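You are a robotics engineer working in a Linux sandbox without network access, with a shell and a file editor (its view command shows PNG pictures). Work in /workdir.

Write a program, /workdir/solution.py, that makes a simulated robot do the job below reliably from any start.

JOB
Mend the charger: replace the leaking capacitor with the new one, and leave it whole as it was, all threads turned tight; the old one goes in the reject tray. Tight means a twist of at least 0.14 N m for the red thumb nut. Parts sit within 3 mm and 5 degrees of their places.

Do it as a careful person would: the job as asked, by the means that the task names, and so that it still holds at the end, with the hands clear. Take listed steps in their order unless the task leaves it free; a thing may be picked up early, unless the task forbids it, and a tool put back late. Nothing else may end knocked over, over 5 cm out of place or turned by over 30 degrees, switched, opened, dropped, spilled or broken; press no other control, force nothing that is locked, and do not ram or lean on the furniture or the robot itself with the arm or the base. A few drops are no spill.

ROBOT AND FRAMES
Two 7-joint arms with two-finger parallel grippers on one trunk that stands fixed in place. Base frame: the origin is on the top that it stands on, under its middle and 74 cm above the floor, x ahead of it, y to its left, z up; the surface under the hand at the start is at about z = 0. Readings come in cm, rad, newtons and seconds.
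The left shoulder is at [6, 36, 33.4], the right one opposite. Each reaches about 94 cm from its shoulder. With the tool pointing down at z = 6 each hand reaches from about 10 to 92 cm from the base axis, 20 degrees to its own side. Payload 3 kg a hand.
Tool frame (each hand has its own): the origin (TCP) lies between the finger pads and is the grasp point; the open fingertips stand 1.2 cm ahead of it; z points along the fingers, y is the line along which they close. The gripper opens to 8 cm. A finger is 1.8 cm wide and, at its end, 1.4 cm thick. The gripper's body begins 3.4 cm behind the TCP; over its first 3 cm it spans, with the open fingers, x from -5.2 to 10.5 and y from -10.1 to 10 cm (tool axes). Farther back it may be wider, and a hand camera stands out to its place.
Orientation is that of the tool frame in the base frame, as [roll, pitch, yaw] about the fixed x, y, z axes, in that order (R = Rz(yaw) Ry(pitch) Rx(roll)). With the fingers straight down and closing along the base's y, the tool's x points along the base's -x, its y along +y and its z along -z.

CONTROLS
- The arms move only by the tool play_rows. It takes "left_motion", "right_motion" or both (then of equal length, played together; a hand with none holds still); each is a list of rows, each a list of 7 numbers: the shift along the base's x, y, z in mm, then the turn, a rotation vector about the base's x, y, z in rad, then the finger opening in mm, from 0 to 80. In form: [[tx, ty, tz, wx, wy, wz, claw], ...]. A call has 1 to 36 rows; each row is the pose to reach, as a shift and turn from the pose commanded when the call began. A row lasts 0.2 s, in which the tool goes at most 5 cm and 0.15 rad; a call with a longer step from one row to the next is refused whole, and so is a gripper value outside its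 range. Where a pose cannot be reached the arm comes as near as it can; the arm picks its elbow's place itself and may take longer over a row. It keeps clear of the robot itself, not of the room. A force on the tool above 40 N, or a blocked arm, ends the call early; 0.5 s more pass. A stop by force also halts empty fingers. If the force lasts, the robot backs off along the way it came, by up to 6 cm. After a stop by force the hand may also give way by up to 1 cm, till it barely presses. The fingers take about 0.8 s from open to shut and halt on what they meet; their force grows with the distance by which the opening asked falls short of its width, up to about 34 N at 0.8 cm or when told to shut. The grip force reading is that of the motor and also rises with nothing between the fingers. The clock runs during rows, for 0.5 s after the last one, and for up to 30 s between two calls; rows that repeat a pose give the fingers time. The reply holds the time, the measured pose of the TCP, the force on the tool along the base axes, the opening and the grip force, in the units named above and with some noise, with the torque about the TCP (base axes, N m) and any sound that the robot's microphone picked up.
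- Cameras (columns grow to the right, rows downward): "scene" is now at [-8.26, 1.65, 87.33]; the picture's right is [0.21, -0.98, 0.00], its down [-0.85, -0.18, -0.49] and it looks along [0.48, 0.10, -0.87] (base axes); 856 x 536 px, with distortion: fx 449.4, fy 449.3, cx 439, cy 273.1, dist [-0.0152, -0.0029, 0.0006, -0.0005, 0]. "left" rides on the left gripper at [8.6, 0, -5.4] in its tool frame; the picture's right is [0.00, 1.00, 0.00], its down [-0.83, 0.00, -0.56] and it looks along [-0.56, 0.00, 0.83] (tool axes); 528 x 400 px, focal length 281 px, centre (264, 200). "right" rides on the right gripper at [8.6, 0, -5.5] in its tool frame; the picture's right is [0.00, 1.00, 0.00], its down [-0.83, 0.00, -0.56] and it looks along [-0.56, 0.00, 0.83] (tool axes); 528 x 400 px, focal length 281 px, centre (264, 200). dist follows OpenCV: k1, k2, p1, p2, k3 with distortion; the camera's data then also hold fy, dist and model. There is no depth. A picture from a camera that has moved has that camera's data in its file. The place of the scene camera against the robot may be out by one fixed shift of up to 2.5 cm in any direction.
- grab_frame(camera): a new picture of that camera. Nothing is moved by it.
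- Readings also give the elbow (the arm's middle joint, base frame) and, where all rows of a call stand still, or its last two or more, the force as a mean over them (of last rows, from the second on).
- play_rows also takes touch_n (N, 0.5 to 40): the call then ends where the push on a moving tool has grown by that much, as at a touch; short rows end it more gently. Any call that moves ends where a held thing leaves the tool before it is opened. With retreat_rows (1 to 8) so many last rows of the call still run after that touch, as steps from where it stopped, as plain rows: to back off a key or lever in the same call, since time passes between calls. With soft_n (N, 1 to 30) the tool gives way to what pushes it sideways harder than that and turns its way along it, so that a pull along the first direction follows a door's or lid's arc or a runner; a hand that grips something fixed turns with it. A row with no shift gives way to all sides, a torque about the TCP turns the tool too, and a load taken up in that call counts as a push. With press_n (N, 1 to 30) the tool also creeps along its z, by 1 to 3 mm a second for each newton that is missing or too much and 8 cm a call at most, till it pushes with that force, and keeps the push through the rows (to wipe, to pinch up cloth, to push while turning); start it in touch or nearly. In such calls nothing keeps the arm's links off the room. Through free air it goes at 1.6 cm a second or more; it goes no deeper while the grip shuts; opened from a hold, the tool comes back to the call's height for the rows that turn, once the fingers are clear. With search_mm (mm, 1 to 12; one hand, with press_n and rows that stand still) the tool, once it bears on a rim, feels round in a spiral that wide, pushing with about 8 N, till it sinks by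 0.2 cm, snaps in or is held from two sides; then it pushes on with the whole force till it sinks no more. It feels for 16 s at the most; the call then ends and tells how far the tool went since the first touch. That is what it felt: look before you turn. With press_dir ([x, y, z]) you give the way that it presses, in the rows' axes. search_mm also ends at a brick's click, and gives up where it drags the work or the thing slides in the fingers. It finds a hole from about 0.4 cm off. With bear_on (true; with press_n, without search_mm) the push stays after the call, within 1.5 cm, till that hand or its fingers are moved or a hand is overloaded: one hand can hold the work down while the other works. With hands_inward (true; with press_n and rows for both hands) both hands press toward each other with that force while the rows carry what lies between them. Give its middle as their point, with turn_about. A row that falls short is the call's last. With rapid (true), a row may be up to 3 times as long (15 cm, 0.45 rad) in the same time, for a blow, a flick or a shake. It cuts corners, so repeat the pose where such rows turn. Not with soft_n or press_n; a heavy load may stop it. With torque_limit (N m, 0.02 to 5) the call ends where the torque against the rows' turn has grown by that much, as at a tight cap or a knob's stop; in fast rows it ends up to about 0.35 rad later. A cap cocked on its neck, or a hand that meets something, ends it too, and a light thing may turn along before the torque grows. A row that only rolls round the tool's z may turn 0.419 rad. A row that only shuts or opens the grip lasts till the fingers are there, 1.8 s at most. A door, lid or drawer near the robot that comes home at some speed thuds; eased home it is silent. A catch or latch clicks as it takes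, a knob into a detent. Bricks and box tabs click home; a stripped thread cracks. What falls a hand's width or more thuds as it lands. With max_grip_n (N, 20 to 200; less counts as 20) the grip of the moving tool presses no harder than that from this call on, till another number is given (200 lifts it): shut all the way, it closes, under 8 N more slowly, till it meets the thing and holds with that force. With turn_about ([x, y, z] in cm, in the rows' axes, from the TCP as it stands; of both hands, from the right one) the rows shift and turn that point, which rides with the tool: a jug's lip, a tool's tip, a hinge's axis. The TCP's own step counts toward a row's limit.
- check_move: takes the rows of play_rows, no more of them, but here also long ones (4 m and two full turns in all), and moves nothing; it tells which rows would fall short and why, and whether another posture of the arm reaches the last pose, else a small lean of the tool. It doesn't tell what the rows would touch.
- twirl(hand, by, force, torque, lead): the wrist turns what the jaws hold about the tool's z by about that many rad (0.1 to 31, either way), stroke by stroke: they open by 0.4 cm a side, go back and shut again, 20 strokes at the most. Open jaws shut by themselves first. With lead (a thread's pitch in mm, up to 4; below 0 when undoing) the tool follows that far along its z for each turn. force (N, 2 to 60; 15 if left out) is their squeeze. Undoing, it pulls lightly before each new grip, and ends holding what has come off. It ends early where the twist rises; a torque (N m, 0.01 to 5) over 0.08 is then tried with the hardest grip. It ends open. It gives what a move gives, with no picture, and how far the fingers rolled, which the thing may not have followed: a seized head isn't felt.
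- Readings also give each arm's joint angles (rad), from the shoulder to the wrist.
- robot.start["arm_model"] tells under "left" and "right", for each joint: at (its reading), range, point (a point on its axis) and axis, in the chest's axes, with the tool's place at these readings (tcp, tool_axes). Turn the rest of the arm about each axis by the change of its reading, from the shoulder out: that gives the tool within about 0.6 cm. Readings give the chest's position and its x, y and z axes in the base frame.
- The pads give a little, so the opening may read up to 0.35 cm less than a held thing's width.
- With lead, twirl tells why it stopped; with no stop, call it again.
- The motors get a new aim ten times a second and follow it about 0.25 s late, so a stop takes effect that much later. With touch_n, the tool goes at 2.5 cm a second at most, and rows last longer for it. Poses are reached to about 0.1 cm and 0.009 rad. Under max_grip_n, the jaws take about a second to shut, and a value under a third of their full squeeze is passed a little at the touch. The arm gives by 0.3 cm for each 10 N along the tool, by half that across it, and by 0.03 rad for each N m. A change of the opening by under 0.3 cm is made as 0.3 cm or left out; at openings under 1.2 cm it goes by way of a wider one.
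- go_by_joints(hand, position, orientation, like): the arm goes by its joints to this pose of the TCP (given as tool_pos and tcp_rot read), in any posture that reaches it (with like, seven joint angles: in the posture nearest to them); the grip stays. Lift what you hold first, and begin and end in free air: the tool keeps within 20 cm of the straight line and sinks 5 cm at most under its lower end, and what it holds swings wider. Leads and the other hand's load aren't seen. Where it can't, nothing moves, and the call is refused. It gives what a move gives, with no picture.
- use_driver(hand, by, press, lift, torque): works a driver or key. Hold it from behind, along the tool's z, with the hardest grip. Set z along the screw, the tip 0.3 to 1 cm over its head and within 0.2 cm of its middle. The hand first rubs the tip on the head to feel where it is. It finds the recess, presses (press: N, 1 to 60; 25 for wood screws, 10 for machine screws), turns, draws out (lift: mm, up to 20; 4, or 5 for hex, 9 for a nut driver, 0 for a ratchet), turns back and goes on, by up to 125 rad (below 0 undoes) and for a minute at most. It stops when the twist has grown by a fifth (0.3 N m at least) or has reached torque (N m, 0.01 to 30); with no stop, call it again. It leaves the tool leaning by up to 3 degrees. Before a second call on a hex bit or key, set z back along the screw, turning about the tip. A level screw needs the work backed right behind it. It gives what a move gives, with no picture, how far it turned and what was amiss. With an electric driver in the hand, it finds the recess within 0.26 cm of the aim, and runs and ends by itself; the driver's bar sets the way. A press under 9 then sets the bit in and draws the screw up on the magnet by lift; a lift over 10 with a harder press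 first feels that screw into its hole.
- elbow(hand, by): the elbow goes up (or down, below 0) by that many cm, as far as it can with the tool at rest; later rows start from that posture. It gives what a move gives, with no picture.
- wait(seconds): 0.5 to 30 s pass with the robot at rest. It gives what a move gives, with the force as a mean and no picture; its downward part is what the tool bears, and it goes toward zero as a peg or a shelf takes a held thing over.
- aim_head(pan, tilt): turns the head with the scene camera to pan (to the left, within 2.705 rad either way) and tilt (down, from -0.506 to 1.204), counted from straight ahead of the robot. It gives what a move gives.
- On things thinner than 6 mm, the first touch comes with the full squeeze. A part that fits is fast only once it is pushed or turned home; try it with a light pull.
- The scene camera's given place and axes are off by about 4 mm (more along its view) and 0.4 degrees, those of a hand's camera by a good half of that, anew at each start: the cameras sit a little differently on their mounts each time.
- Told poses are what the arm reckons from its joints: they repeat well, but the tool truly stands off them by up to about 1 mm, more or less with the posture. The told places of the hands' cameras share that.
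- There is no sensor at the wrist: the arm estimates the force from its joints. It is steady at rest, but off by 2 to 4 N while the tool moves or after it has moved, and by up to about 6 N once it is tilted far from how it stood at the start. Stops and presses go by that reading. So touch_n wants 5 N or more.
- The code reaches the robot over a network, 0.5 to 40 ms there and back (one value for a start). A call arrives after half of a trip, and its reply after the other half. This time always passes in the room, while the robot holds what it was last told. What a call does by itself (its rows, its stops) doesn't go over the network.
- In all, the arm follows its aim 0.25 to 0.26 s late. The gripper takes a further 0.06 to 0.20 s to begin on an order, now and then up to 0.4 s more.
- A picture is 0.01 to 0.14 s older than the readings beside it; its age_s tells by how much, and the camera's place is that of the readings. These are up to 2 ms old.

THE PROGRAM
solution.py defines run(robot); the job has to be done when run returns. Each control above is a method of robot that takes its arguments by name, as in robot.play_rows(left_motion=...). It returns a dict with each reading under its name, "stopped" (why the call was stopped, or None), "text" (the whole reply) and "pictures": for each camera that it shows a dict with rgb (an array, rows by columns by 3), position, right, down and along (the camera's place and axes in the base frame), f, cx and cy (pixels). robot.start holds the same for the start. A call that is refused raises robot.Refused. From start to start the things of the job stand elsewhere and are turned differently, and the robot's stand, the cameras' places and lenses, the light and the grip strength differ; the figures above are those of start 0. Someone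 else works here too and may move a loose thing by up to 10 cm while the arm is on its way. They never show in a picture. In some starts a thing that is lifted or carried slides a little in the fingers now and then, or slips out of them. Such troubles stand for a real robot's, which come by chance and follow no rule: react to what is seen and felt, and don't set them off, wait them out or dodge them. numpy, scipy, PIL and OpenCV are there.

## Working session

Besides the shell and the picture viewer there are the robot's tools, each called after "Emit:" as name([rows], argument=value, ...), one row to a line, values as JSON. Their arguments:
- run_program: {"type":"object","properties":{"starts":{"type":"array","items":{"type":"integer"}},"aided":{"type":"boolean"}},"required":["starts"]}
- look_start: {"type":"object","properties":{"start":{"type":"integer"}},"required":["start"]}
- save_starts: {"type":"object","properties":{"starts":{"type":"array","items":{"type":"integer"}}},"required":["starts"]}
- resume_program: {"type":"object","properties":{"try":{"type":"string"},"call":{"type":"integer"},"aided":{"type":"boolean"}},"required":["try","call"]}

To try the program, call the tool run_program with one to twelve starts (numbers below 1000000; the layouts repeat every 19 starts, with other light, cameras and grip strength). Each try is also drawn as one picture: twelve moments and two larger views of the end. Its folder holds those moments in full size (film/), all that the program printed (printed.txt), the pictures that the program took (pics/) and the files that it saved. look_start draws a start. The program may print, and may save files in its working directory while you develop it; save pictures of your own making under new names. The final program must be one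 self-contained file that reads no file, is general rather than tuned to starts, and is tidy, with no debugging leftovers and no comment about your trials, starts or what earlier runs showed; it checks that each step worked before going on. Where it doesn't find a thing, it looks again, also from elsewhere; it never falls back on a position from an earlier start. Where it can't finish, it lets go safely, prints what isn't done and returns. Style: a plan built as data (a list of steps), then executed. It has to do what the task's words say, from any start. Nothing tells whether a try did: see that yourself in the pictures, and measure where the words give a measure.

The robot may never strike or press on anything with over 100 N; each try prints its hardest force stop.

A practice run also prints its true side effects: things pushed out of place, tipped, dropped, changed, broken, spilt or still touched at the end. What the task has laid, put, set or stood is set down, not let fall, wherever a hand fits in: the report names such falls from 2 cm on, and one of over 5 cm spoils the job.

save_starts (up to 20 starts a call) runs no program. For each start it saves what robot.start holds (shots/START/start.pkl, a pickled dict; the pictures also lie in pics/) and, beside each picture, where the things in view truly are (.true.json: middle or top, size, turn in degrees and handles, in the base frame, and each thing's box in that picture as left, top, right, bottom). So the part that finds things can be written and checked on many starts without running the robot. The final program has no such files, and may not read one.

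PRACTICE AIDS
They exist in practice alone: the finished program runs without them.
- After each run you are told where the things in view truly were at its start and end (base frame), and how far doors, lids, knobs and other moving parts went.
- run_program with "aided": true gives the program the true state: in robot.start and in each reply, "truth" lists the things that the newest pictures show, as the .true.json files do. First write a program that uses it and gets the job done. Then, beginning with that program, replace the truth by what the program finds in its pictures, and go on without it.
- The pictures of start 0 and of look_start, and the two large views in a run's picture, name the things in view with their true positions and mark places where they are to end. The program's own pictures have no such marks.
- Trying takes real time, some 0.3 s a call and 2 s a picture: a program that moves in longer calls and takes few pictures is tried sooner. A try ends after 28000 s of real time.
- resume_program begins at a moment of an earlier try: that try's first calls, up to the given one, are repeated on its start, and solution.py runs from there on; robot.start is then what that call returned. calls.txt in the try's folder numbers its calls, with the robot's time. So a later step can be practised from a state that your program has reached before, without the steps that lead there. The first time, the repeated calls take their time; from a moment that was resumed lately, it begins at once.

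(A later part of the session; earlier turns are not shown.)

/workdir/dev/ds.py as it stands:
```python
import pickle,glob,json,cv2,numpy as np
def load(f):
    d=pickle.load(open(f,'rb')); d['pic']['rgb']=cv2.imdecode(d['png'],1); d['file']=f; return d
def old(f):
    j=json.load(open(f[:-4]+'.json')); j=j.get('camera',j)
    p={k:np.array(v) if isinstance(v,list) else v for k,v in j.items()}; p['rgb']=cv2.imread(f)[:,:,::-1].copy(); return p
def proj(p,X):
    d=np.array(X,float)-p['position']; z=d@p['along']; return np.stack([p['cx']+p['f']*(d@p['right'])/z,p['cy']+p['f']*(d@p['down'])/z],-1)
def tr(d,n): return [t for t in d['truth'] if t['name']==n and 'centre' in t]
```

```bash
cd /workdir && cat src/e_find.py src/g_plan.py
```

```text
# ---------------------------------------------------------------- spotting parts

ON_BENCH = (0.7, 0.7, 0, 0, 0, 0.15)


def footing(pose):
    """The level frame on the bench under a pose."""
    return shift(*place_of(pose)[:2])


def blobs(view, colour):
    """The convex outlines of the patches of a colour."""
    mask = (view.mask(colour) & ~view.hidden).view(np.uint8)
    mask = cv2.morphologyEx(mask, cv2.MORPH_OPEN, np.ones((2, 2), np.uint8))
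    contours, _ = cv2.findContours(mask, cv2.RETR_LIST, cv2.CHAIN_APPROX_SIMPLE)
    return [cv2.convexHull(contour)[:, 0].astype(np.float32) for contour in contours
            if cv2.contourArea(contour) > 40 and cv2.contourArea(contour, True) < 0]


def centroid(polygon):
    moments = cv2.moments(polygon)
    return np.array([moments["m10"], moments["m01"]]) / max(moments["m00"], 1e-6)


def guesses(view, kind, floor=0.0):
    """Rough poses in which a part would cover one of the blobs of its colour."""
    colour, index = kind.mark

    def shape(pose):
        pixels = np.clip(view.project(carry(pose, kind.patches[index].corners)), -5000, 5000)
        return pixels[hull_of(pixels)].astype(np.float32)

    for blob, rest in itertools.product(blobs(view, colour), kind.rests):
        middle = carry(rest, kind.patches[index].corners).mean(axis=0)
        spot, area = view.at_level(centroid(blob), floor + middle[2]), cv2.contourArea(blob)
        poses = [level(*spot, yaw) @ shift(*-middle) @ rest for yaw in np.arange(0, math.pi, deg(7.5))]
        if not (0.4 < area / max(cv2.contourArea(shape(poses[0])), 1.0) < 2.5 and np.linalg.norm(spot) < 80):
            continue
        common = np.array([cv2.intersectConvexConvex(blob, shape(pose))[0] for pose in poses])
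        overlap = common / (area + np.array([cv2.contourArea(shape(pose)) for pose in poses]) - common)
        if overlap.max() > 0.5:
            yield from with_ends_swapped(kind, poses[overlap.argmax()], spot)


def with_ends_swapped(kind, pose, middle):
    """A pose and, where that looks different, the same turned end for end."""
    yield pose
    if kind.period > math.pi or abs(pose[2, 2]) < 0.5:
        yield shift(*middle) @ turn(z=math.pi) @ shift(*-middle) @ pose


def shape_of(thing, riders):
    """The patches of a thing and of the parts that ride on it."""
    return thing.kind.patches + [patch._replace(corners=carry(part.offset, patch.corners))
                                 for part in riders for patch in part.kind.patches]


class Bench:
    """What is known of the bench: the things of the job, and where there is room."""

    def __init__(self):
        self.charger, self.tray = Part("charger", CHARGER), Part("reject tray", TRAY)
        self.parts = {name: Part(name, kind, seat) for name, (kind, seat) in STACK.items()}
        for part in self.parts.values():
            if part.kind is not NEW_CAPACITOR:
                part.carrier, part.offset = self.charger, part.seat
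        self.views = []

    def riders(self, thing):
        return [part for part in self.parts.values() if part.carrier is thing]

    def placed(self):
        """The things whose places on the bench or the charger are known."""
        return [thing for thing in (self.charger, self.tray, *self.parts.values())
                if thing.offset is not None and not isinstance(thing.carrier, Arm)]

    def recognise(self, thing, view):
        """The pose in which the view shows a thing that lies on the bench, or None."""
        patches, last = shape_of(thing, self.riders(thing)), thing.pose
        twins = [part.middle for part in self.placed() if part.kind is thing.kind and part is not thing]

        def best(poses):
            fits = [fit(patches, pose, [view], ON_BENCH, footing(pose)) for pose in poses
                    if all(np.linalg.norm(twin[:2] - pose[:2, 3]) > 1.8 for twin in twins)]
            return max(fits, key=lambda found: found.support, default=Fit(None, 0.0, None))

        found = best([] if last is None else with_ends_swapped(thing.kind, last, thing.middle))
        if found.support < 0.75:
            found = max(found, best(guesses(view, thing.kind)), key=lambda found: found.support)
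        if found.support < 0.5:
            return None
        reversed_ = last is not None and abs(wrap(yaw_of(found.pose) - yaw_of(last))) > math.pi / 2
        return found.pose @ turn(z=math.pi) if reversed_ and thing.kind is GUARD else found.pose

    def is_clear(self, points, but=None):
        """Whether all the points are in free air, with nothing but the bench and low things below."""
        points = np.maximum(points, [-np.inf, -np.inf, 0.1])
        free = np.zeros(len(points), bool)
        for thing in self.placed():
            spans = [(solid.min(axis=0), solid.max(axis=0)) for solid in thing.solids]
            low, high = (np.array(ends) for ends in zip(*spans))
            if thing.pose[2, 2] > 0.9:
                local = carry(inverse(footing(thing.pose) @ turn(z=yaw_of(thing.pose))), points)
                low, high = (np.array([pick(patch.corners, axis=0) + [0, 0, thing.pose[2, 3]]
                                       for patch in thing.kind.patches]) for pick in (np.min, np.max))
            else:
                local = points
            outside = np.maximum(low[:, None, :2] - local[:, :2], local[:, :2] - high[:, None, :2]).max(axis=2)
            if thing is not but and ((outside < 0.5) & (local[:, 2] < high[:, 2:] + 0.3)).any():
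                return False
            free |= (outside < 1.0).any(axis=0)
        for view in self.views:
            if free.all():
                break
            free[~free] = view.shows_mat_behind(points[~free])
        return bool(free.all())

    def has_room_for_hand(self, tool, part):
        return self.is_clear(carry(tool, hand_points(part.kind.opening)), but=part)

    def free_places(self, part, rest, yaws):
        """Poses on the bare mat for a part, the handiest first."""
        corners = carry(rest, np.vstack([patch.corners for patch in part.kind.patches]))
        x, y = np.abs(corners[:, :2]).max(axis=0) + 2.0
        patch = np.array([(a, b, 0) for a in np.linspace(-x, x, int(2 * x)) for b in np.linspace(-y, y, int(2 * y))])
        near = carry(self.charger.pose, [-12, 10, 0])
        others = [other.middle for other in self.placed() if other.kind is NEW_CAPACITOR and other is not part]
        places = [level(a, b, 0, yaw) for a in range(12, 46, 2) for b in range(-24, 44, 2) for yaw in yaws]
        places.sort(key=lambda place: np.linalg.norm(place_of(place) - near) + 8 * abs(yaw_of(place) - yaws[0]))
        for place in places:
            area = carry(place, patch)
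            if (np.linalg.norm(place_of(place)) > 17
                    and all(np.linalg.norm(area[:, :2] - other[:2], axis=1).min() > 4.5 for other in others)
                    and self.is_clear(area, but=part)):
                yield place @ rest


# ---------------------------------------------------------------- the plan

Step = namedtuple("Step", "words action part", defaults=(None,))

PLAN = [
    Step("look over the bench", Mender.survey),
    Step("measure the camera's mount", Mender.calibrate),
    Step("undo the first thumb nut", Mender.take_off, "first nut"),
    Step("undo the second thumb nut", Mender.take_off, "second nut"),
    Step("lift off the guard", Mender.take_off, "guard"),
    Step("lift off the first sleeve", Mender.take_off, "first sleeve"),
    Step("lift off the second sleeve", Mender.take_off, "second sleeve"),
    Step("lift off the board", Mender.take_off, "board"),
    Step("put the leaking capacitor in the reject tray", Mender.discard, "old capacitor"),
    Step("plug in the new capacitor", Mender.plug_in, "new capacitor"),
    Step("put the board back", Mender.put_back, "board"),
    Step("put the second sleeve back", Mender.put_back, "second sleeve"),
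    Step("put the first sleeve back", Mender.put_back, "first sleeve"),
    Step("put the guard back", Mender.put_back, "guard"),
    Step("turn the second thumb nut tight", Mender.screw_on, "second nut"),
    Step("turn the first thumb nut tight", Mender.screw_on, "first nut"),
    Step("take the hands away", Mender.stand_back),
]
```

```bash
cd /workdir && cat src/f_work.py
```

```text
# ---------------------------------------------------------------- the work

def camera_at(x, y, z, yaw, tilt=0.0):
    """The tool pose that brings the camera to a place, looking ahead along the yaw."""
    return level(x, y, z, yaw) @ turn(y=tilt) @ FLIP @ shift(-8.6, 0, 5.45)


def raised(pose, by):
    return shift(z=by) @ pose


AHEAD = deg(90)     # the right hand's handiest yaw
LOOKOUTS = [camera_at(x, y, z, deg(yaw), deg(tilt)) for x, y, z, yaw, tilt in (
    (26, -6, 40, 90, 25), (30, 17, 35, 90, 5), (38, 12, 35, 180, 10),
    (36, -10, 35, 180, 10), (34, 26, 33, 150, 10), (16, 12, 36, 30, 15), (40, 0, 38, 90, 20))]
CALIBRATION = ((225, 8, 23.5), (180, 7, 26), (135, 9, 23.5), (45, 7, 26), (5, 8, 23.5), (90, 11, 23.5))
HAND_OVER = level(40, 0, 26, -AHEAD) @ turn(y=deg(-45)) @ FLIP
IN_HAND = (0.5, 0.05, 0.5, 0.01, 0.15, 0.01)
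TOUCH = 7.0         # N
LEAD = 1.0          # mm a turn
TIGHT = 0.22        # N m


class Mender:
    """The steps of the job."""

    def __init__(self, robot):
        station = Station(robot)
        self.left = Arm(station, "left", rest=level(30, 62, 24, deg(45)) @ FLIP)
        self.right = Arm(station, "right", rest=level(40, -30, 30, deg(30)) @ FLIP)
        self.bench = Bench()

    # ------------------------------------------------------------ looking

    def make_way_for(self, arm):
        """Send the other arm to its rest."""
        other = self.left if arm is self.right else self.right
        if apart(other.pose, other.rest)[0] > 3:
            other.fly(other.rest)

    def look_from(self, arm, pose):
        self.make_way_for(arm)
        arm.fly(pose)
        view = arm.look()
        if arm.load:
            view.ignoring(arm.load)
        self.bench.views = [view] + self.bench.views[:24]
        return view

    def search(self, thing):
        """Look over the whole bench for a thing."""
        for lookout in LOOKOUTS:
            if self.right.can_reach(lookout):
                thing.offset = self.bench.recognise(thing, self.look_from(self.right, lookout))
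                if thing.offset is not None:
                    return
        raise Trouble(f"the {thing.name} is nowhere to be seen")

    def close_view(self, thing, attempt):
        """A view of a thing from nearly above, from another side at each attempt."""
        x, y, _ = thing.middle
        back = 3.0 + np.linalg.norm(np.vstack(thing.solids)[:, :2] - [x, y], axis=1).max()
        aside = 7.0 if self.right.load and self.right.load.name in ("guard", "board") else 0.0
        for arm, angle in itertools.product((self.right, self.left), np.roll([0, 45, -45, 90, -90], -attempt)):
            yaw = deg(angle) + (AHEAD if arm is self.right else 0.0)
            pose = level(x, y, 0, yaw) @ camera_at(-back, aside, TRAVEL + 5.5, 0)
            if arm.covers(pose):
                return self.look_from(arm, pose)
        raise Trouble(f"the {thing.name} is out of reach")

    def find(self, thing):
        """Measure from close by where a thing lies, searching for it if it has gone."""
        for attempt in range(4):
            if thing.offset is None:
                self.search(thing)
            expected = thing.middle
            thing.offset = self.bench.recognise(thing, self.close_view(thing, attempt // 2))
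            if thing.offset is not None and np.linalg.norm(thing.middle - expected) < 2.0:
                return
        raise Trouble(f"the {thing.name} was not seen clearly")

    def gauge(self, part, slack=IN_HAND):
        """Measure how a part sits in the fingers."""
        arm = part.carrier
        view = arm.look()
        found = fit(part.kind.patches, part.pose, [view], slack, arm.pose, reaches=(14, 8, 4, 2))
        if found.support < 0.45:
            raise Trouble(f"the {part.name} was not seen in the fingers")
        part.rides_on(arm, found.pose)

    # ------------------------------------------------------------ picking and placing

    def close_on(self, arm, part, grasp, clearance):
        """Bring the open fingers round a part along their own axis, and shut them on it."""
        if abs(arm.opening - part.kind.opening) > 0.1:
            arm.grip(part.kind.opening)
        arm.fly(grasp @ shift(z=-clearance))
        if arm.move(grasp @ shift(z=-0.3), stride=0.6, touch=TOUCH + 2):
            raise Trouble(f"the fingers met something on their way to the {part.name}")
        arm.settle(grasp)
        if abs(arm.grip(part.kind.width - 0.9) - part.kind.width) > 0.3:
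            arm.grip(part.kind.opening)
            raise Trouble(f"the fingers missed the {part.name}")

    def take(self, arm, part):
        part.rides_on(arm, part.pose)
        arm.load = part

    def release(self, part, carrier):
        """Let go of a part, which then rides on the carrier, and draw the hand back."""
        arm = part.carrier
        part.rides_on(carrier, part.pose)
        arm.load = None
        arm.grip(part.kind.opening)
        arm.move(arm.pose @ shift(z=-3.0), stride=1.5)

    def grasps(self, part, proper):
        """Tool poses that grip a part on the bench; the proper ones allow fitting it."""
        pose, kind = part.pose, part.kind
        if pose[2, 2] < 0.5:
            yaw = math.atan2(pose[1, 2], pose[0, 2])
            x, y, z = carry(pose, [0, 0, 0.7 if proper else kind.grip / 2])
            centre, turns = level(x, y, max(z + 0.2, 1.45), yaw), (0, 180, 15, -15, 165, -165, 30, -30, 150, -150)
        elif kind.period:
            centre, turns = pose @ shift(z=kind.grip), (0, 180)
        else:
            centre, turns = level(*carry(pose, [0, 0, kind.grip]), AHEAD), (0, 30, -30, 60, -60, 90, -90, 120)
            proper = False
        return [centre @ turn(z=deg(angle)) @ FLIP for angle in (turns[:1] if proper else turns)]

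    def usable(self, arm, tool, part):
        """Whether the arm can bring its hand to this pose with nothing in the way."""
        if not (arm.covers(tool) and self.bench.has_room_for_hand(tool, part)):
            return False
        self.make_way_for(arm)
        return arm.can_reach(tool)

    def pick_up(self, arm, part, grasp):
        self.close_on(arm, part, grasp, clearance=part.middle[2] + 2.0)
        frame = footing(part.pose)
        found = fit(part.kind.patches, part.pose, [arm.look()], ON_BENCH, frame, reaches=(20, 10, 5, 2))
        if found.support > 0.45:
            part.offset = found.pose
        self.take(arm, part)
        arm.move(at_height(arm.pose, TRAVEL))

    def lower(self, part, target):
        """Bring a held part down on what lies under the target pose."""
        arm = part.carrier
        arm.fly(at_height(target @ inverse(part.offset), TRAVEL))
        self.gauge(part)
        goal = target @ inverse(part.offset)
        if arm.move(raised(goal, 4.0)) or arm.move(raised(goal, 0.7), stride=0.6, touch=TOUCH + 2):
            raise Trouble(f"something lies where the {part.name} was to go")
        if not arm.move(raised(goal, -0.8), stride=0.15, touch=TOUCH):
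            raise Trouble(f"the {part.name} met nothing to stand on")

    def set_down(self, part, rest=UPRIGHT, taker=None, yaws=(90, 60, 120, 30, 150, 0, 180)):
        """Put a held part on a free place of the mat, where the taker can pick it up."""
        arm, hold = part.carrier, part.offset
        if not part.kind.period and rest is UPRIGHT:
            hold = part.offset = hold @ turn(z=-yaw_of(FLIP @ hold))
        for place in self.bench.free_places(part, rest, np.radians(yaws)):
            model = Part(part.name, part.kind)
            model.offset = place
            later = self.grasps(model, proper=True)[0]
            if ((taker or arm).covers(later) and self.bench.has_room_for_hand(later, part)
                    and self.usable(arm, place @ inverse(hold), part)):
                self.lower(part, place)
                self.release(part, None)
                part.offset = shift(*(part.middle - model.middle)[:2]) @ place
                return
        raise Trouble(f"there is no room for the {part.name}")

    def fetch(self, part):
        """Get a part from the bench into the right hand, held as it is needed for fitting."""
        for _ in range(3):
            self.find(part)
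            lying = part.pose[2, 2] < 0.5
            taker = self.left if lying else self.right
            grasp = next((g for g in self.grasps(part, True) if self.usable(taker, g, part)), None)
            if grasp is not None:
                self.pick_up(taker, part, grasp)
                if lying:
                    self.pass_over(part)
                return
            self.bring_within_reach(part, taker)
        raise Trouble(f"the {part.name} cannot be taken the right way")

    def bring_within_reach(self, part, taker):
        """Move a part, with whichever hand and grasp serve, to where the taker can grip it properly."""
        rest = part.kind.rests[-1 if part.pose[2, 2] < 0.5 else 0]
        for arm, grasp in itertools.product((self.right, self.left), self.grasps(part, False)):
            if self.usable(arm, grasp, part):
                self.pick_up(arm, part, grasp)
                self.set_down(part, rest, taker, yaws=(0, 30, -30, 60, -60, 90, -90, 120, -120, 150, -150))
                return
        raise Trouble(f"neither hand can get at the {part.name}")

    def pass_over(self, part):
        """Give a part that the left hand holds crosswise to the right hand, top first."""
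        left, right = self.left, self.right
        left.move(at_height(left.pose, HAND_OVER[2, 3]), HAND_OVER)
        self.gauge(part, (0.5, 0.1, 0.5, 0.01, 0.1, 0.02))

        def grasp():
            along = -part.pose[:3, 2]
            across = unit(np.cross(along, left.pose[:3, 2]))
            pose = part.pose @ shift(z=part.kind.grip)
            pose[:3, :3] = np.array([np.cross(across, along), across, along]).T
            return pose
        right.grip(part.kind.opening)
        right.move(grasp() @ shift(z=-10), grasp() @ shift(z=-5))
        right.look()
        self.close_on(right, part, grasp(), clearance=3.0)
        self.take(right, part)
        left.load = None
        left.grip(part.kind.opening)
        left.move(left.pose @ shift(1.0, 0, -1.5), stride=1.0)
        left.look()
        left.move(left.pose @ shift(4.0, 0, -4.0), stride=1.5)
        self.make_way_for(right)

    # ------------------------------------------------------------ steps

    def survey(self):
        """Find the charger, the tray and the new capacitor, and see where the mat is bare."""
        self.make_way_for(self.right)
        views = [self.look_from(self.right, lookout) for lookout in LOOKOUTS[:4]]
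        for thing in (self.bench.charger, self.bench.tray, self.bench.parts["new capacitor"]):
            for view in views:
                if thing.offset is None:
                    thing.offset = self.bench.recognise(thing, view)
            if thing.offset is None:
                self.search(thing)

    def calibrate(self):
        """Learn how the right camera sits on its mount, by viewing the charger from all round."""
        charger = self.bench.charger
        self.find(charger)
        x, y, _ = place_of(charger.pose)
        poses = [level(x, y, 0, deg(yaw)) @ camera_at(-back, 0, z, 0) for yaw, back, z in CALIBRATION]
        views = [self.look_from(self.right, pose) for pose in poses if self.right.covers(pose)]
        patches = shape_of(charger, self.bench.riders(charger))
        found = fit(patches, charger.pose, views, ON_BENCH, mount_slack=(0.3,) * 3 + (0.005,) * 3)
        if found.support < 0.7:
            raise Trouble("the views of the charger do not agree")
        charger.offset, self.right.mount = found.pose, found.mount

    def seated_grasp(self, part):
        yaw = deg(-35) if part.kind is OLD_CAPACITOR else 0.0
        return part.pose @ level(0, 0, part.kind.grip, yaw) @ FLIP

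    def unscrew(self, part, grasp):
        arm = self.right
        for _ in range(7):
            reply = arm.twirl(-31, lead=-LEAD)
            if "come off" in reply["text"]:
                return
            arm.settle(at_height(grasp, arm.pose[2, 3]))
        raise Trouble(f"the {part.name} does not come off")

    def detach(self, part):
        """Take a part off the charger, straight up."""
        arm = self.right
        self.find(self.bench.charger)
        grasp = self.seated_grasp(part)
        self.close_on(arm, part, grasp, clearance=2.5)
        self.take(arm, part)
        if part.kind is NUT:
            self.unscrew(part, grasp)
        clear = arm.pose[2, 3] + (1.5 if part.kind is OLD_CAPACITOR else STUD_TOP + 0.5 - part.pose[2, 3])
        arm.move(at_height(grasp, clear), stride=0.4)
        arm.move(at_height(grasp, TRAVEL))

    def take_off(self, name):
        """Take a part off the charger and stand it on the mat."""
        part = self.bench.parts[name]
        if part.carrier is self.bench.charger:
            self.detach(part)
        if part.carrier is self.right:
            self.set_down(part)

    def discard(self, name):
        """Pull the old capacitor and lay it in the tray."""
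        part, tray = self.bench.parts[name], self.bench.tray
        if part.carrier is self.bench.charger:
            self.detach(part)
        self.find(tray)
        lean = deg(25)
        part.offset = part.offset @ turn(z=-yaw_of(FLIP @ part.offset))
        for yaw in sorted(np.arange(4) * math.pi / 2 + yaw_of(tray.pose), key=lambda a: abs(wrap(a - AHEAD))):
            target = level(*place_of(tray.pose)[:2], 1.15, yaw) @ shift(-1.5) @ turn(y=lean)
            if self.usable(self.right, target @ inverse(part.offset), part):
                self.lower(part, target)
                self.release(part, tray)
                return
        raise Trouble("the hand does not fit over the tray")

    def line_up(self, part):
        """Bring a held part just over its studs or its socket, and tell the tool pose that seats it."""
        arm, charger = self.right, self.bench.charger
        self.find(charger)
        seat = charger.pose @ part.seat
        spin = -yaw_of(FLIP @ part.offset)
        if part.kind.period:
            spin -= wrap(spin, part.kind.period)
        part.offset = part.offset @ turn(z=spin)
        over = at_height(seat, ENTRY[part.name] + 1.0)
        arm.fly(over @ inverse(part.offset))
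        self.gauge(part)
        arm.settle(raised(over, -0.6) @ inverse(part.offset))
        return seat @ inverse(part.offset)

    def slide_home(self, part):
        arm = self.right
        goal = self.line_up(part)
        arm.move(raised(goal, -0.5), stride=0.15, touch=TOUCH + 3)
        return arm.pose[2, 3] - goal[2, 3]

    def put_back(self, name):
        """Put a part onto the studs."""
        part = self.bench.parts[name]
        if part.carrier is not self.right:
            self.fetch(part)
        if self.slide_home(part) > 0.3:
            raise Trouble(f"the {name} does not go down")
        self.release(part, self.bench.charger)
        part.offset = part.seat

    def plug_in(self, name):
        """Push the new capacitor into the socket."""
        part = self.bench.parts[name]
        if part.carrier is not self.right:
            self.fetch(part)
        self.slide_home(part)

    def screw_on(self, name):
        """Put a nut on its stud and turn it tight."""
        part = self.bench.parts[name]
        if part.carrier is not self.right:
            self.fetch(part)
        self.slide_home(part)

    def stand_back(self):
        """Take both hands away."""
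        for arm in (self.right, self.left):
            arm.fly(arm.rest)


ENTRY = {"new capacitor": SOCKET_TOP + 0.7, "board": STUD_TOP, "first sleeve": STUD_TOP, "second sleeve": STUD_TOP,
         "guard": STUD_TOP - 1.45, "first nut": STUD_TOP, "second nut": STUD_TOP}
```

```bash
cd /workdir && cat dev/hook.py dev/state.py dev/d2.py dev/vis.py; ls runs | tail -30
```

```text
# ---- dev hook
import pickle as _pk, time as _time, sys as _sys, traceback as _tb, base64 as _b64
np.set_printoptions(precision=2, suppress=True, linewidth=170)
_N=[0]; _CALLS=[0]; _T={}
NAMES={'charger':'charger','reject tray':'reject tray','old capacitor':'leaking capacitor','new capacitor':'new capacitor','board':'regulator board','guard':'slotted guard','first sleeve':'spacer sleeve','second sleeve':'spacer sleeve','first nut':'red thumb nut','second nut':'red thumb nut'}
def extra(r):
    std=('t:','left_','right_','chest','head pan','left joints','right joints')
    return ' | '.join(l for l in r['text'].split('\n') if l and not l.startswith(std))
def log(*a): print('[%d %.0fs]'%(_CALLS[0],_T.get('t',0)),*a)
_call=Station.call
def _dev_call(self,control,**k):
    _CALLS[0]+=1; r=_call(self,control,**k); _T['t']=self.readings['t']; _T['st']=self
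    if control=='grab_frame': _T['truth']=r.get('truth')
    elif control!='check_move' and (r.get('stopped') or 'heard' in r['text'] or control=='twirl' or 'out of reach' in r['text']):
        h=k.get('hand') or ('left' if 'left_motion' in k else 'right')
        log('  ',control,'z%.2f'%r[h+'_tool_pos'][2],'F',r[h+'_contact_force'],'gap',r[h+'_finger_gap'],extra(r)[:_T.get('n',110)])
    return r
Station.call=_dev_call
_look=Arm.look
def _dev_look(self):
    v=_look(self); _N[0]+=1; f=_sys._getframe(1); pic=self.station.readings['pictures'][self.side]
    tag='/'.join(g.function for g in __import__('inspect').stack(0)[1:5])
    d=dict(pic={k:x for k,x in pic.items() if k!='rgb'},side=self.side,pose=self.pose,gap=self.gap,mount=self.mount.copy(),white=self.white,truth=_T.get('truth'),t=_T['t'],call=_CALLS[0],tag=tag,step=_T.get('step'),state=snap(_T['m']) if 'm' in _T else None,png=cv2.imencode('.png',pic['rgb'])[1])
    _pk.dump(d,open('v%03d.pkl'%_N[0],'wb'))
    return v
Arm.look=_dev_look
def err(part):
    if part.offset is None: return 'unknown'
    m=carry(part.pose,[0,-3.2,5.6]) if part.kind is CHARGER else part.middle
    ts=[t for t in _T.get('truth') or [] if t['name']==NAMES[part.name] and 'centre' in t]
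    s='%s yaw%.1f tilt%.1f'%(m,math.degrees(yaw_of(part.pose)),math.degrees(math.acos(np.clip(part.pose[2,2],-1,1))))
    if ts:
        t=min(ts,key=lambda t:np.linalg.norm(m-t['centre'])); s+=' err%s true yaw%s tilt%s'%(m-t['centre'],t['yaw'],t['tilt'])
    return s
def after(name,say):
    f=getattr(Mender,name)
    def g(self,*a,**k):
        r=f(self,*a,**k); log('  ',name,say(self,r,*a)); return r
    setattr(Mender,name,g)
def holdof(p):
    h=FLIP@p.offset if abs(p.offset[2,2])>.5 else p.offset; return 'hold%s rot%s'%(place_of(p.offset),np.degrees(turn_of(h)).round(1))
after('find',lambda m,r,p:p.name+' '+err(p))
after('gauge',lambda m,r,p,*a:holdof(p)+' '+err(p))
after('take',lambda m,r,a,p:holdof(p)+' gap%.2f'%a.gap)
def things(m): return {'charger':m.bench.charger,'reject tray':m.bench.tray,**m.bench.parts}
def snap(m):
    nm=lambda c:None if c is None else getattr(c,'side',None) or c.name
    return dict(things={k:(nm(p.carrier),p.offset) for k,p in things(m).items()},arms={a.side:(a.mount,a.white,a.opening,nm(a.load)) for a in(m.left,m.right)})
def restore(m,s):
    by={**things(m),'left':m.left,'right':m.right,None:None}
    for k,(c,o) in s['things'].items(): by[k].carrier,by[k].offset=by[c],o
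    for k,(mo,w,op,l) in s['arms'].items(): a=by[k]; a.mount,a.white,a.opening,a.load=mo,w,op,by[l]
def resumed(robot):
    _sys.path.insert(0,'/workdir/dev')
    S=_pk.loads(_b64.b64decode(STATE)); robot.start['arm_model']=S['arm_model']; m=_T['m']=Mender(robot); restore(m,S['state']); _CALLS[0]=S['call']
    for d in S['views']:
        a=m.right if d['side']=='right' else m.left; fake=type('A',(),dict(pose=d['pose'],gap=d['gap'],mount=a.mount))()
        v=View({**d['pic'],'rgb':cv2.imdecode(d['png'],1)},fake); v.arm=a; m.bench.views.append(v)
    return m
def mark(m,i):
    _T['step']=i; _pk.dump(dict(state=snap(m),call=_CALLS[0],arm_model=m.right.station.readings['arm_model']),open('s%02d.pkl'%i,'wb'))
    log('STEP',i,PLAN[i].words if i<len(PLAN) else '','j',m.right.read('joint angles')[[0,1,2,6]].round(1))
def steps(m,a,b):
    for i in range(a,b):
        mark(m,i); s=PLAN[i]; s.action(m,*[s.part][:s.part is not None])
    mark(m,b)
# state.py RUN STEP -> dev/st.py with the state embedded; prints the call to resume at
import sys,pickle,base64,glob
r,i=sys.argv[1],int(sys.argv[2]); S=pickle.load(open('%s/s%02d.pkl'%(r,i),'rb'))
src=sys.argv[3] if len(sys.argv)>3 else r
S['views']=[pickle.load(open(f,'rb')) for f in sorted(glob.glob(src+'/v*.pkl'))[:11]]
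open('/workdir/dev/st.py','w').write('STATE=%r\n'%base64.b64encode(pickle.dumps(S))); print('resume',r,'call',S['call'])
def run(robot):
    m=_T['m']=Mender(robot); steps(m,0,9)
import sys,os; sys.path.insert(0,'/workdir/dev')
import glob as _g
exec(compile(''.join(open(_f).read() for _f in sorted(_g.glob('/workdir/src/*.py'))),'src','exec'),globals())
from ds import load,old,tr,glob,pickle
np.set_printoptions(precision=2,suppress=True,linewidth=200)
class FakeArm:
    def __init__(s,side='right'): s.mount=np.zeros(6); s.white=None; s.side=side
def mkview(d,arm):
    arm.pose,arm.gap=d['pose'],d['gap']; v=View(d['pic'],arm); v.d=d; return v
def runviews(r,calibrated=False):
    arms={'left':FakeArm('left'),'right':FakeArm()}
    vs=[mkview(d,arms[d['side']]) for d in map(load,sorted(glob.glob(r+'/v*.pkl')))]
    for s,a in arms.items():
        p=[v for v in vs if v.arm is a]
        if p:
            a.white=p[-1].d.get('white'); 
            if a.white is None: a.white=mat_colour(p[0].rgb)
            if calibrated: a.mount=p[-1].d['mount']
    return vs
def oldview(f,arm,gap):
    p=old(f); cam=shift(*p['position']); cam[:3,:3]=np.array([p['right'],p['down'],p['along']]).T
    m=shift(8.6,0,-5.45); m[:3,:3]=np.array([[0,1,0],[-.8274,0,-.5617],[-.5617,0,.8274]]).T
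    return mkview(dict(pic=p,pose=cam@inverse(m),gap=gap),arm)
def draw(v,items,sc=1,crop=None,reach=3):
    im=v.rgb[:,:,::-1].copy(); im[v.hidden]=im[v.hidden]//2+np.array([60,0,60],np.uint8)
    im=cv2.resize(im,None,fx=sc,fy=sc,interpolation=cv2.INTER_CUBIC); allp=[]
    for patches,pose in items:
        for patch,pts,px,n in outline(v,patches,pose):
            o=v.edges(px,n,patch.colour,patch.around,reach); allp.append(px)
            for p,k in zip(px,o):
                c=(0,0,255) if not np.isfinite(k) else (0,255,0) if abs(k)<1.2 else (0,255,255)
                cv2.circle(im,tuple(((p+.5)*sc*8-4).round().astype(int).tolist()),8 if sc>1 else 5,c,-1,cv2.LINE_AA,3)
    if crop:
        c=(np.vstack(allp).mean(0) if allp else np.array([264,200]))*sc; w,h=crop
        im=cv2.getRectSubPix(im,(w,h),(float(np.clip(c[0],w/2,im.shape[1]-w/2)),float(np.clip(c[1],h/2,im.shape[0]-h/2))))
    return im
PAL={'mat':(90,140,90),'green':(0,255,0),'red':(0,0,255),'orange':(0,140,255),'beige':(120,220,240),'steel blue':(200,150,60),'blue':(255,0,0),'grey':(150,150,150),'white':(255,255,255),'dark':(50,50,50)}
def classes(v):
    im=np.zeros_like(v.rgb); im[:]=(120,0,120)
    for k in ('dark','grey','mat','green','red','orange','steel blue','blue','beige'): im[v.mask(k)]=PAL[k]
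    im[v.mask('white')&(np.indices(im.shape[:2]).sum(0)%2==0)]=255
    return im
def sheet(ims,cols,out='/tmp/m.png',sc=1):
    H=max(i.shape[0] for i in ims);W=max(i.shape[1] for i in ims)
    ims=[cv2.copyMakeBorder(i,0,H-i.shape[0],0,W-i.shape[1],0) for i in ims]
    while len(ims)%cols: ims.append(np.zeros_like(ims[0]))
    im=np.vstack([np.hstack(ims[i:i+cols]) for i in range(0,len(ims),cols)])
    cv2.imwrite(out,im if sc==1 else cv2.resize(im,None,fx=sc,fy=sc,interpolation=cv2.INTER_AREA))
def label(im,t): cv2.putText(im,t,(4,14),0,0.5,(0,255,255),1); return im
def dims(model,P0,obs,fixed=(),iters=(8,5,3,3)):
    "obs: list of [views,pose,slack]; refines the dimensions and the poses together"
    keys=[k for k in P0 if k not in fixed]; n=len(obs); mk=lambda P:model(type('P',(),P)); P0=dict(P0)
    for reach in iters:
        rows=[];rhs=[];M=mk(P0); Md={key:mk({**P0,key:P0[key]+.01}) for key in keys}
        for i,(vs,pose,slack) in enumerate(obs):
            for v in vs:
                for patch,pts,px,nr in outline(v,M,pose):
                    o=v.edges(px,nr,patch.colour,patch.around,reach); g=np.isfinite(o); pts,px,nr,o=pts[g],px[g],nr[g],o[g]
                    if not len(o): continue
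                    k=[j for j,m in enumerate(M) if m is patch][0]; J=np.zeros((len(o),len(keys)+6*n))
                    lo,hi=patch.corners.min(0),patch.corners.max(0); fr=(pts-lo)/np.maximum(hi-lo,1e-9)
                    for j,key in enumerate(keys):
                        c2=Md[key][k].corners; l2,h2=c2.min(0),c2.max(0)
                        J[:,j]=((v.project(carry(pose,l2+fr*(h2-l2)))-px)*nr).sum(1)/.01
                    for a in range(6):
                        d=np.zeros(6);d[a]=1e-3; J[:,len(keys)+6*i+a]=((v.project(carry(pose@nudge(d),pts))-px)*nr).sum(1)/1e-3
                    w=1/np.sqrt(1+(o/(reach/4))**2); rows.append(J*w[:,None]); rhs.append(o*w)
        pri=np.r_[[.3]*len(keys),np.concatenate([np.maximum(o[2],1e-6) for o in obs])]
        A=np.vstack(rows+[np.diag(1/pri)]);b=np.r_[np.concatenate(rhs),np.zeros(len(pri))]
        x=np.linalg.lstsq(A,b,rcond=None)[0]
        for j,k in enumerate(keys): P0[k]=round(float(P0[k]+x[j]),3)
        for i,o in enumerate(obs): o[1]=o[1]@nudge(x[len(keys)+6*i:][:6])
    print('rms %.2f'%np.std(b-A@x),P0); return mk(P0)
def benchof(v):
    "Bench as the program knew it when the picture was taken"
    b=Bench(); th={'charger':b.charger,'reject tray':b.tray,**b.parts}; s=v.d['state']
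    class A(Arm):
        pose=v.tool
        def __init__(s): pass
    arm=A(); by={**th,'left':arm,'right':arm,None:None}
    for k,(c,o) in s['things'].items(): th[k].carrier,th[k].offset=by[c],o
    b.th=th; b.held=[p for k,p in th.items() if s['things'][k][0]==v.d['side']]; return b
002_start0
003_start0
004_start0
005_start0
006_start0
007_start0
008_start0
009_start0
010_start0
011_start4
012_start4
013_start4
014_start0
015_start0
016_start2
017_start0
017_start1
017_start2
018_start10
018_start13
018_start16
018_start17
018_start3
018_start6
018_start7
019_start0
019_start16
019_start2
```

```bash
cd /workdir && cat runs/019_start2/printed.txt | cut -c1-220; echo; cat dev/lib0.py | sed -n 1,114p; cat dev/ds.py; nproc
```

```text
[0 0s] STEP 0 look over the bench j [0.2 0.1 0.1 0.3]
[9 16s] STEP 1 measure the camera's mount j [ 0.6 -0.7  0.3 -2.3]
[11 21s]    find charger [36.02 15.2   5.6 ] yaw90.0 tilt0.0 err[0.02 0.2  0.  ] true yaw-90.0 tilt0
[23 40s] STEP 2 undo the first thumb nut j [ 0.4  0.3  0.7 -0.3]
[25 42s]    find charger [36.11 15.1   5.6 ] yaw89.8 tilt0.0 err[0.11 0.1  0.  ] true yaw-90.0 tilt0
[32 52s]    take hold[-0.   -0.07  1.48] rot[ 0.2 -0.   0. ] gap2.09
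[33 115s]    twirl z12.08 F [-0.9, -0.8, 0.9] gap 3.38 fingers rolled: -16.057 | strokes: 6
[37 185s]    twirl z12.32 F [-0.7, -1.2, -0.1] gap 3.2 fingers rolled: -16.057 | strokes: 6
[41 254s]    twirl z13.07 F [-0.7, 0.0, 0.1] gap 2.02 fingers rolled: -16.057 | strokes: 6 | stopped: it has come off its thread and is still held
[46 263s]    gauge hold[-0.17 -0.08  1.85] rot[ 0.2  0.1 -0. ] [22.13  2.16 16.84] yaw90.0 tilt0.3 err[ 0.13  0.16 -0.06] true yaw-112.0 tilt0
[49 269s]    play_rows z1.81 F [-0.6, -1.2, 1.3] gap 1.98 stopped in row 8 (right hand): the force on the tool changed by as much as was asked; the commanded pose now l
[51 271s] STEP 3 undo the second thumb nut j [0.6 0.3 0.5 0.1]
[53 274s]    find charger [36.11 15.11  5.6 ] yaw89.6 tilt0.0 err[0.11 0.11 0.  ] true yaw-90.0 tilt0
[57 280s]    take hold[ 0.01 -0.15  1.44] rot[-0.2  0.   0.1] gap2.09
[58 343s]    twirl z11.97 F [-0.9, 0.0, 1.0] gap 3.42 fingers rolled: -16.057 | strokes: 6
[62 413s]    twirl z12.14 F [-1.7, -1.2, 0.6] gap 3.35 fingers rolled: -16.057 | strokes: 6
[64 467s]    twirl z12.87 F [-1.3, -1.0, -0.5] gap 2.12 fingers rolled: -12.915 | strokes: 5 | stopped: it has come off its thread and is still held
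[69 476s]    gauge hold[-0.2  -0.09  1.68] rot[-0.1 -0.2 -0. ] [27.9   0.15 16.99] yaw90.0 tilt0.3 err[ 0.1   0.15 -0.01] true yaw97.0 tilt0
[72 482s]    play_rows z1.65 F [-1.4, -1.3, 1.7] gap 2.09 stopped in row 8 (right hand): the force on the tool changed by as much as was asked; the commanded pose now l
[74 485s] STEP 4 lift off the guard j [ 0.6  0.3  0.3 -0.3]
[76 488s]    find charger [36.1  15.26  5.6 ] yaw88.9 tilt0.0 err[0.1  0.16 0.  ] true yaw-91.0 tilt0
[81 495s]    take hold[-0.03 -0.03  1.63] rot[-0.1  0.1 -0.2] gap5.47
[87 501s]    gauge hold[ 0.01 -0.04  1.62] rot[-0.2  0.2 -0.1] [11.98 16.02 17.19] yaw60.4 tilt0.2 err[ 0.08  0.12 -0.11] true yaw-119.0 tilt0
[90 507s]    play_rows z1.57 F [-0.6, 0.3, 1.0] gap 5.47 stopped in row 9 (right hand): the force on the tool changed by as much as was asked; the commanded pose now l
[92 510s] STEP 5 lift off the first sleeve j [1.  0.5 0.4 0.8]
[94 513s]    find charger [36.09 15.23  5.6 ] yaw89.0 tilt0.0 err[0.09 0.13 0.  ] true yaw-91.0 tilt0
[99 520s]    take hold[-0.03 -0.03  2.7 ] rot[-0.2 -0.2  0.2] gap1.44
[104 526s]    gauge hold[ 0.   -0.1   2.74] rot[-0.4 -0.5  0. ] [18.14 -4.07 16.89] yaw90.1 tilt0.6 err[ 0.14  0.13 -0.01] true yaw-90.0 tilt0
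[107 532s]    play_rows z2.70 F [-0.9, -1.2, 2.0] gap 1.44 stopped in row 8 (right hand): the force on the tool changed by as much as was asked; the commanded pose now l
[109 535s] STEP 6 lift off the second sleeve j [ 0.7  0.2  0.4 -0. ]
[111 538s]    find charger [36.12 15.24  5.6 ] yaw89.0 tilt0.0 err[ 0.12  0.14 -0.  ] true yaw-91.0 tilt0
[115 544s]    take hold[-0.01 -0.06  2.75] rot[-0.1  0.1  0. ] gap1.44
[120 552s]    gauge hold[ 0.06 -0.09  2.72] rot[-0.1 -0.2  0. ] [18.03 -8.03 16.79] yaw90.0 tilt0.4 err[ 0.13  0.07 -0.01] true yaw-91.0 tilt0
[123 558s]    play_rows z2.76 F [-0.9, -1.6, 2.8] gap 1.44 stopped in row 8 (right hand): the force on the tool changed by as much as was asked; the commanded pose now l
[125 560s] STEP 7 lift off the board j [ 0.5  0.1  0.5 -0. ]
[127 564s]    find charger [36.09 15.24  5.6 ] yaw89.0 tilt0.0 err[ 0.09  0.14 -0.  ] true yaw-91.0 tilt0
[134 573s]    take hold[0.05 0.01 1.78] rot[-0.1 -0.1 -0.1] gap2.95
[139 580s]    gauge hold[ 0.07 -0.09  1.81] rot[-0.1 -0.  -0.1] [24.13 26.02 17.42] yaw90.2 tilt0.3 err[ 0.13  0.12 -0.08] true yaw-90.0 tilt0
[142 586s]    play_rows z1.84 F [-1.0, -0.7, 1.2] gap 2.95 stopped in row 8 (right hand): the force on the tool changed by as much as was asked; the commanded pose now l
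[144 588s] STEP 8 put the leaking capacitor in the reject tray j [0.8 0.8 0.5 0.1]
[146 591s]    find charger [36.08 15.28  5.6 ] yaw89.0 tilt0.0 err[ 0.08  0.18 -0.  ] true yaw-91.0 tilt0
[150 597s]    take hold[-0.03  0.04  3.59] rot[ 0.2 -0.2 34.7] gap2.88
[151 599s]    play_rows z7.53 F [-0.1, -0.9, 0.8] gap 2.88 heard: pop
[154 602s]    find reject tray [41.81 -3.21  1.4 ] yaw96.7 tilt0.0 err[ 0.01  0.09 -0.  ] true yaw-83.0 tilt0
Traceback (most recent call last):
  File "solution.py", line 1156, in run
    m=_T['m']=Mender(robot); steps(m,0,9)
                             ~~~~~^^^^^^^
  File "solution.py", line 1153, in steps
    mark(m,i); s=PLAN[i]; s.action(m,*[s.part][:s.part is not None])
                          ~~~~~~~~^^^^^^^^^^^^^^^^^^^^^^^^^^^^^^^^^^
  File "solution.py", line 1008, in discard
    raise Trouble("the hand does not fit over the tray")
<run_path>.Trouble: the hand does not fit over the tray

import math, time
import numpy as np, cv2
from scipy.spatial.transform import Rotation as Rot

DOWN = np.array([[-1.,0,0],[0,1,0],[0,0,-1]])
def Rz(a): return Rot.from_euler('z',a).as_matrix()
def Ry(a): return Rot.from_euler('y',a).as_matrix()
def Rx(a): return Rot.from_euler('x',a).as_matrix()
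def unit(v): v=np.asarray(v,float); return v/np.linalg.norm(v)
D=math.radians
np.set_printoptions(precision=3,suppress=True,linewidth=160)

class Bot:
    def __init__(s, robot):
        s.r=robot; s.last=robot.start; s.gap={h:min(80,robot.start[h+'_finger_gap']*10) for h in('left','right')}
        s.cmd={h:s.pose(h) for h in('left','right')}
    def pose(s,h):
        return np.array(s.last[h+'_tool_pos'],float), Rot.from_euler('xyz',s.last[h+'_tcp_rot']).as_matrix()
    def call(s,name,**k):
        r=getattr(s.r,name)(**k)
        if 'left_tool_pos' in r: s.last=r
        return r
    def rep(s,h,tag=''):
        l=s.last
        print(tag,'t',l['t'],'pos',l[h+'_tool_pos'],'rot',l[h+'_tcp_rot'],'F',l[h+'_contact_force'],'T',l[h+'_torque'],'gap',l[h+'_finger_gap'],l[h+'_finger_force'],'j7',l[h+'_joint angles'][6])
    def sync(s,h): s.cmd[h]=s.pose(h)
    def move(s,h,p=None,R=None,gap=None,step=3.5,rstep=0.13,hold=0,check=True,**k):
        p0,R0=s.cmd[h]
        p=p0 if p is None else np.array(p,float); R=R0 if R is None else R
        if gap is not None: s.gap[h]=gap
        ax=np.cross(R0[:,2],R[:,2]); an=math.atan2(np.linalg.norm(ax),R0[:,2]@R[:,2])
        sw=ax/np.linalg.norm(ax)*an if an>1e-6 else np.zeros(3)
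        M=(Rot.from_rotvec(sw).as_matrix()@R0).T@R; tw=math.atan2(M[1,0],M[0,0])
        sh=np.array([6,36 if h=='left' else -36]); sg=1 if h=='right' else -1
        az=lambda p,R:math.atan2(*((p-21*R[:,2])[:2]-sh)[::-1])
        j7=s.last[h+'_joint angles'][6]+sg*(az(p,R)-az(p0,R0))
        tw=min((tw,tw+2*math.pi,tw-2*math.pi),key=lambda t:abs(j7+sg*t+0.785))
        d=p-p0
        n=max(1,int(math.ceil(max(np.linalg.norm(d)/step,(an+abs(tw))/rstep))))
        if np.linalg.norm(d)<1e-6 and an<1e-6: n=max(1,int(math.ceil(abs(tw)/0.38)))
        fr=[(i+1)/n for i in range(n)]+[1.0]*hold
        at=lambda f:Rot.from_rotvec(sw*f).as_matrix()@R0@Rz(tw*f)
        f0=0
        while fr:
            ch,fr=fr[:36],fr[36:]
            rows=[[*(d*(f-f0)*10),*Rot.from_matrix(at(f)@at(f0).T).as_rotvec(),s.gap[h]] for f in ch]
            rows=[[float(x) for x in r] for r in rows]
            r=s.call('play_rows',**{h+'_motion':rows},**k)
            f0=ch[-1]
            if r['stopped']:
                s.sync(h); print('STOP',r['stopped'][:70])
                if not k: raise RuntimeError('stopped')
                return r
        s.cmd[h]=(p,R)
        if any(x in k for x in('press_n','soft_n')): s.sync(h)
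        elif check:
            pm,Rm=s.pose(h)
            if np.linalg.norm(pm-p)>0.6 or Rot.from_matrix(Rm@R.T).magnitude()>0.05:
                s.rep(h); print(extra(r)); raise RuntimeError('short')
        return r
    def joints(s,h,p,R,**k):
        r=s.call('go_by_joints',hand=h,position=[float(x) for x in p],orientation=[float(x) for x in Rot.from_matrix(R).as_euler('xyz')],**k)
        s.sync(h); return r
    def grab(s,cam):
        r=s.r.grab_frame(camera=cam)
        return r['pictures'][cam]
CAM_P=np.array([8.6,0,-5.45]); 
CAM_R=np.array([[0,1,0],[-.8274,0,-.5617],[-.5617,0,.8274]]).T
def tool_for_cam(cp,target,down_hint):
    a=unit(np.array(target,float)-cp); d=np.array(down_hint,float); d=unit(d-a*(a@d)); r=np.cross(d,a)
    R=np.stack([r,d,a],1)@CAM_R.T
    return np.array(cp)-R@CAM_P,R
def truth(r,name):
    return [(t.get('centre'),t.get('yaw'),t.get('tilt')) for t in r.get('truth',[]) if name in t['name']]
def extra(r):
    std=('t:','left_','right_','chest','head pan','left joints','right joints')
    return ' | '.join(l for l in r['text'].split('\n') if not l.startswith(std))
def stroke(b,h,ang,gap_open,gap_shut,lead=0.1,**k):
    """open, turn back by -ang, shut, turn by ang (about base z)"""
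    n=int(math.ceil(abs(ang)/0.41)); dz=lead*10*ang/(2*math.pi)
    rows=[[0,0,0,0,0,0,gap_open]]+[[0,0,0,0,0,-ang*(i+1)/n,gap_open] for i in range(n)]+[[0,0,0,0,0,-ang,gap_open],[0,0,0,0,0,-ang,gap_shut]]
    rows+=[[0,0,dz*(i+1)/n,0,0,-ang+ang*(i+1)/n,gap_shut] for i in range(n)]
    r=b.call('play_rows',**{h+'_motion':rows},**k); p,R=b.cmd[h]; b.cmd[h]=(p+[0,0,dz/10],R); b.gap[h]=gap_shut
    return r
def helpers(robot,b,h):
    def T(*n):
        r=robot.grab_frame(camera=h); print('   ',[(k,truth(r,k)) for k in n])
    def down(x,y,z,g):
        b.move(h,[x,y,17]); b.move(h,[x,y,z+1.0]); b.move(h,[x,y,z-1.0],touch_n=6,step=.3); b.rep(h,'touch'); b.move(h,gap=g)
    return T,down
from scipy.optimize import least_squares
class Kin:
    def __init__(s,start,h):
        m=start['arm_model'][h]; s.h=h; s.o=np.array(start['chest position']); s.at=np.array(m['at']); s.rng=np.array(m['range'])
        s.pt=np.array(m['point'])+s.o; s.ax=np.array(m['axis']); s.tcp=np.array(m['tcp'])+s.o; s.R0=np.array(m['tool_axes']).T
        s.out=1 if h=='left' else -1
    def fk(s,q):
        R=np.eye(3); t=np.zeros(3); P=[]
        for Rj,p in zip(Rot.from_rotvec(s.ax*(q-s.at)[:,None]).as_matrix(),s.pt):
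            P.append(R@p+t); t=t+R@(p-Rj@p); R=R@Rj
        return R@s.tcp+t,R@s.R0,np.array(P)
    def swivel(s,P):
        u=unit(P[5]-P[1]); side=unit(np.cross([0,0,1],u)); e=P[3]-P[1]
        return s.out*math.atan2(e@side,e@np.cross(u,side))
    def ik(s,p,R,sw,q0=None):
        def res(q):
            a,b,P=s.fk(q); return np.r_[a-p,20*Rot.from_matrix(b@R.T).as_rotvec(),5*(s.swivel(P)-sw)]
        az=math.atan2(p[1]-s.pt[0,1],p[0]-s.pt[0,0])*s.ax[0,2]
        best=None
        for q in ([q0] if q0 is not None else [[az-.9,.5,1,2,0,1,j] for j in(-.8,-2.6,1)]):
            r=least_squares(res,np.clip(q,s.rng[:,0]+.05,s.rng[:,1]-.05),bounds=(s.rng[:,0]+.03,s.rng[:,1]-.03),max_nfev=60)
            if best is None or r.cost<best.cost: best=r
            if r.cost<1e-4: break
        return best.x,best.cost
import pickle,glob,json,cv2,numpy as np
def load(f):
    d=pickle.load(open(f,'rb')); d['pic']['rgb']=cv2.imdecode(d['png'],1); d['file']=f; return d
def old(f):
    j=json.load(open(f[:-4]+'.json')); j=j.get('camera',j)
    p={k:np.array(v) if isinstance(v,list) else v for k,v in j.items()}; p['rgb']=cv2.imread(f)[:,:,::-1].copy(); return p
def proj(p,X):
    d=np.array(X,float)-p['position']; z=d@p['along']; return np.stack([p['cx']+p['f']*(d@p['right'])/z,p['cy']+p['f']*(d@p['down'])/z],-1)
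def tr(d,n): return [t for t in d['truth'] if t['name']==n and 'centre' in t]
2
```

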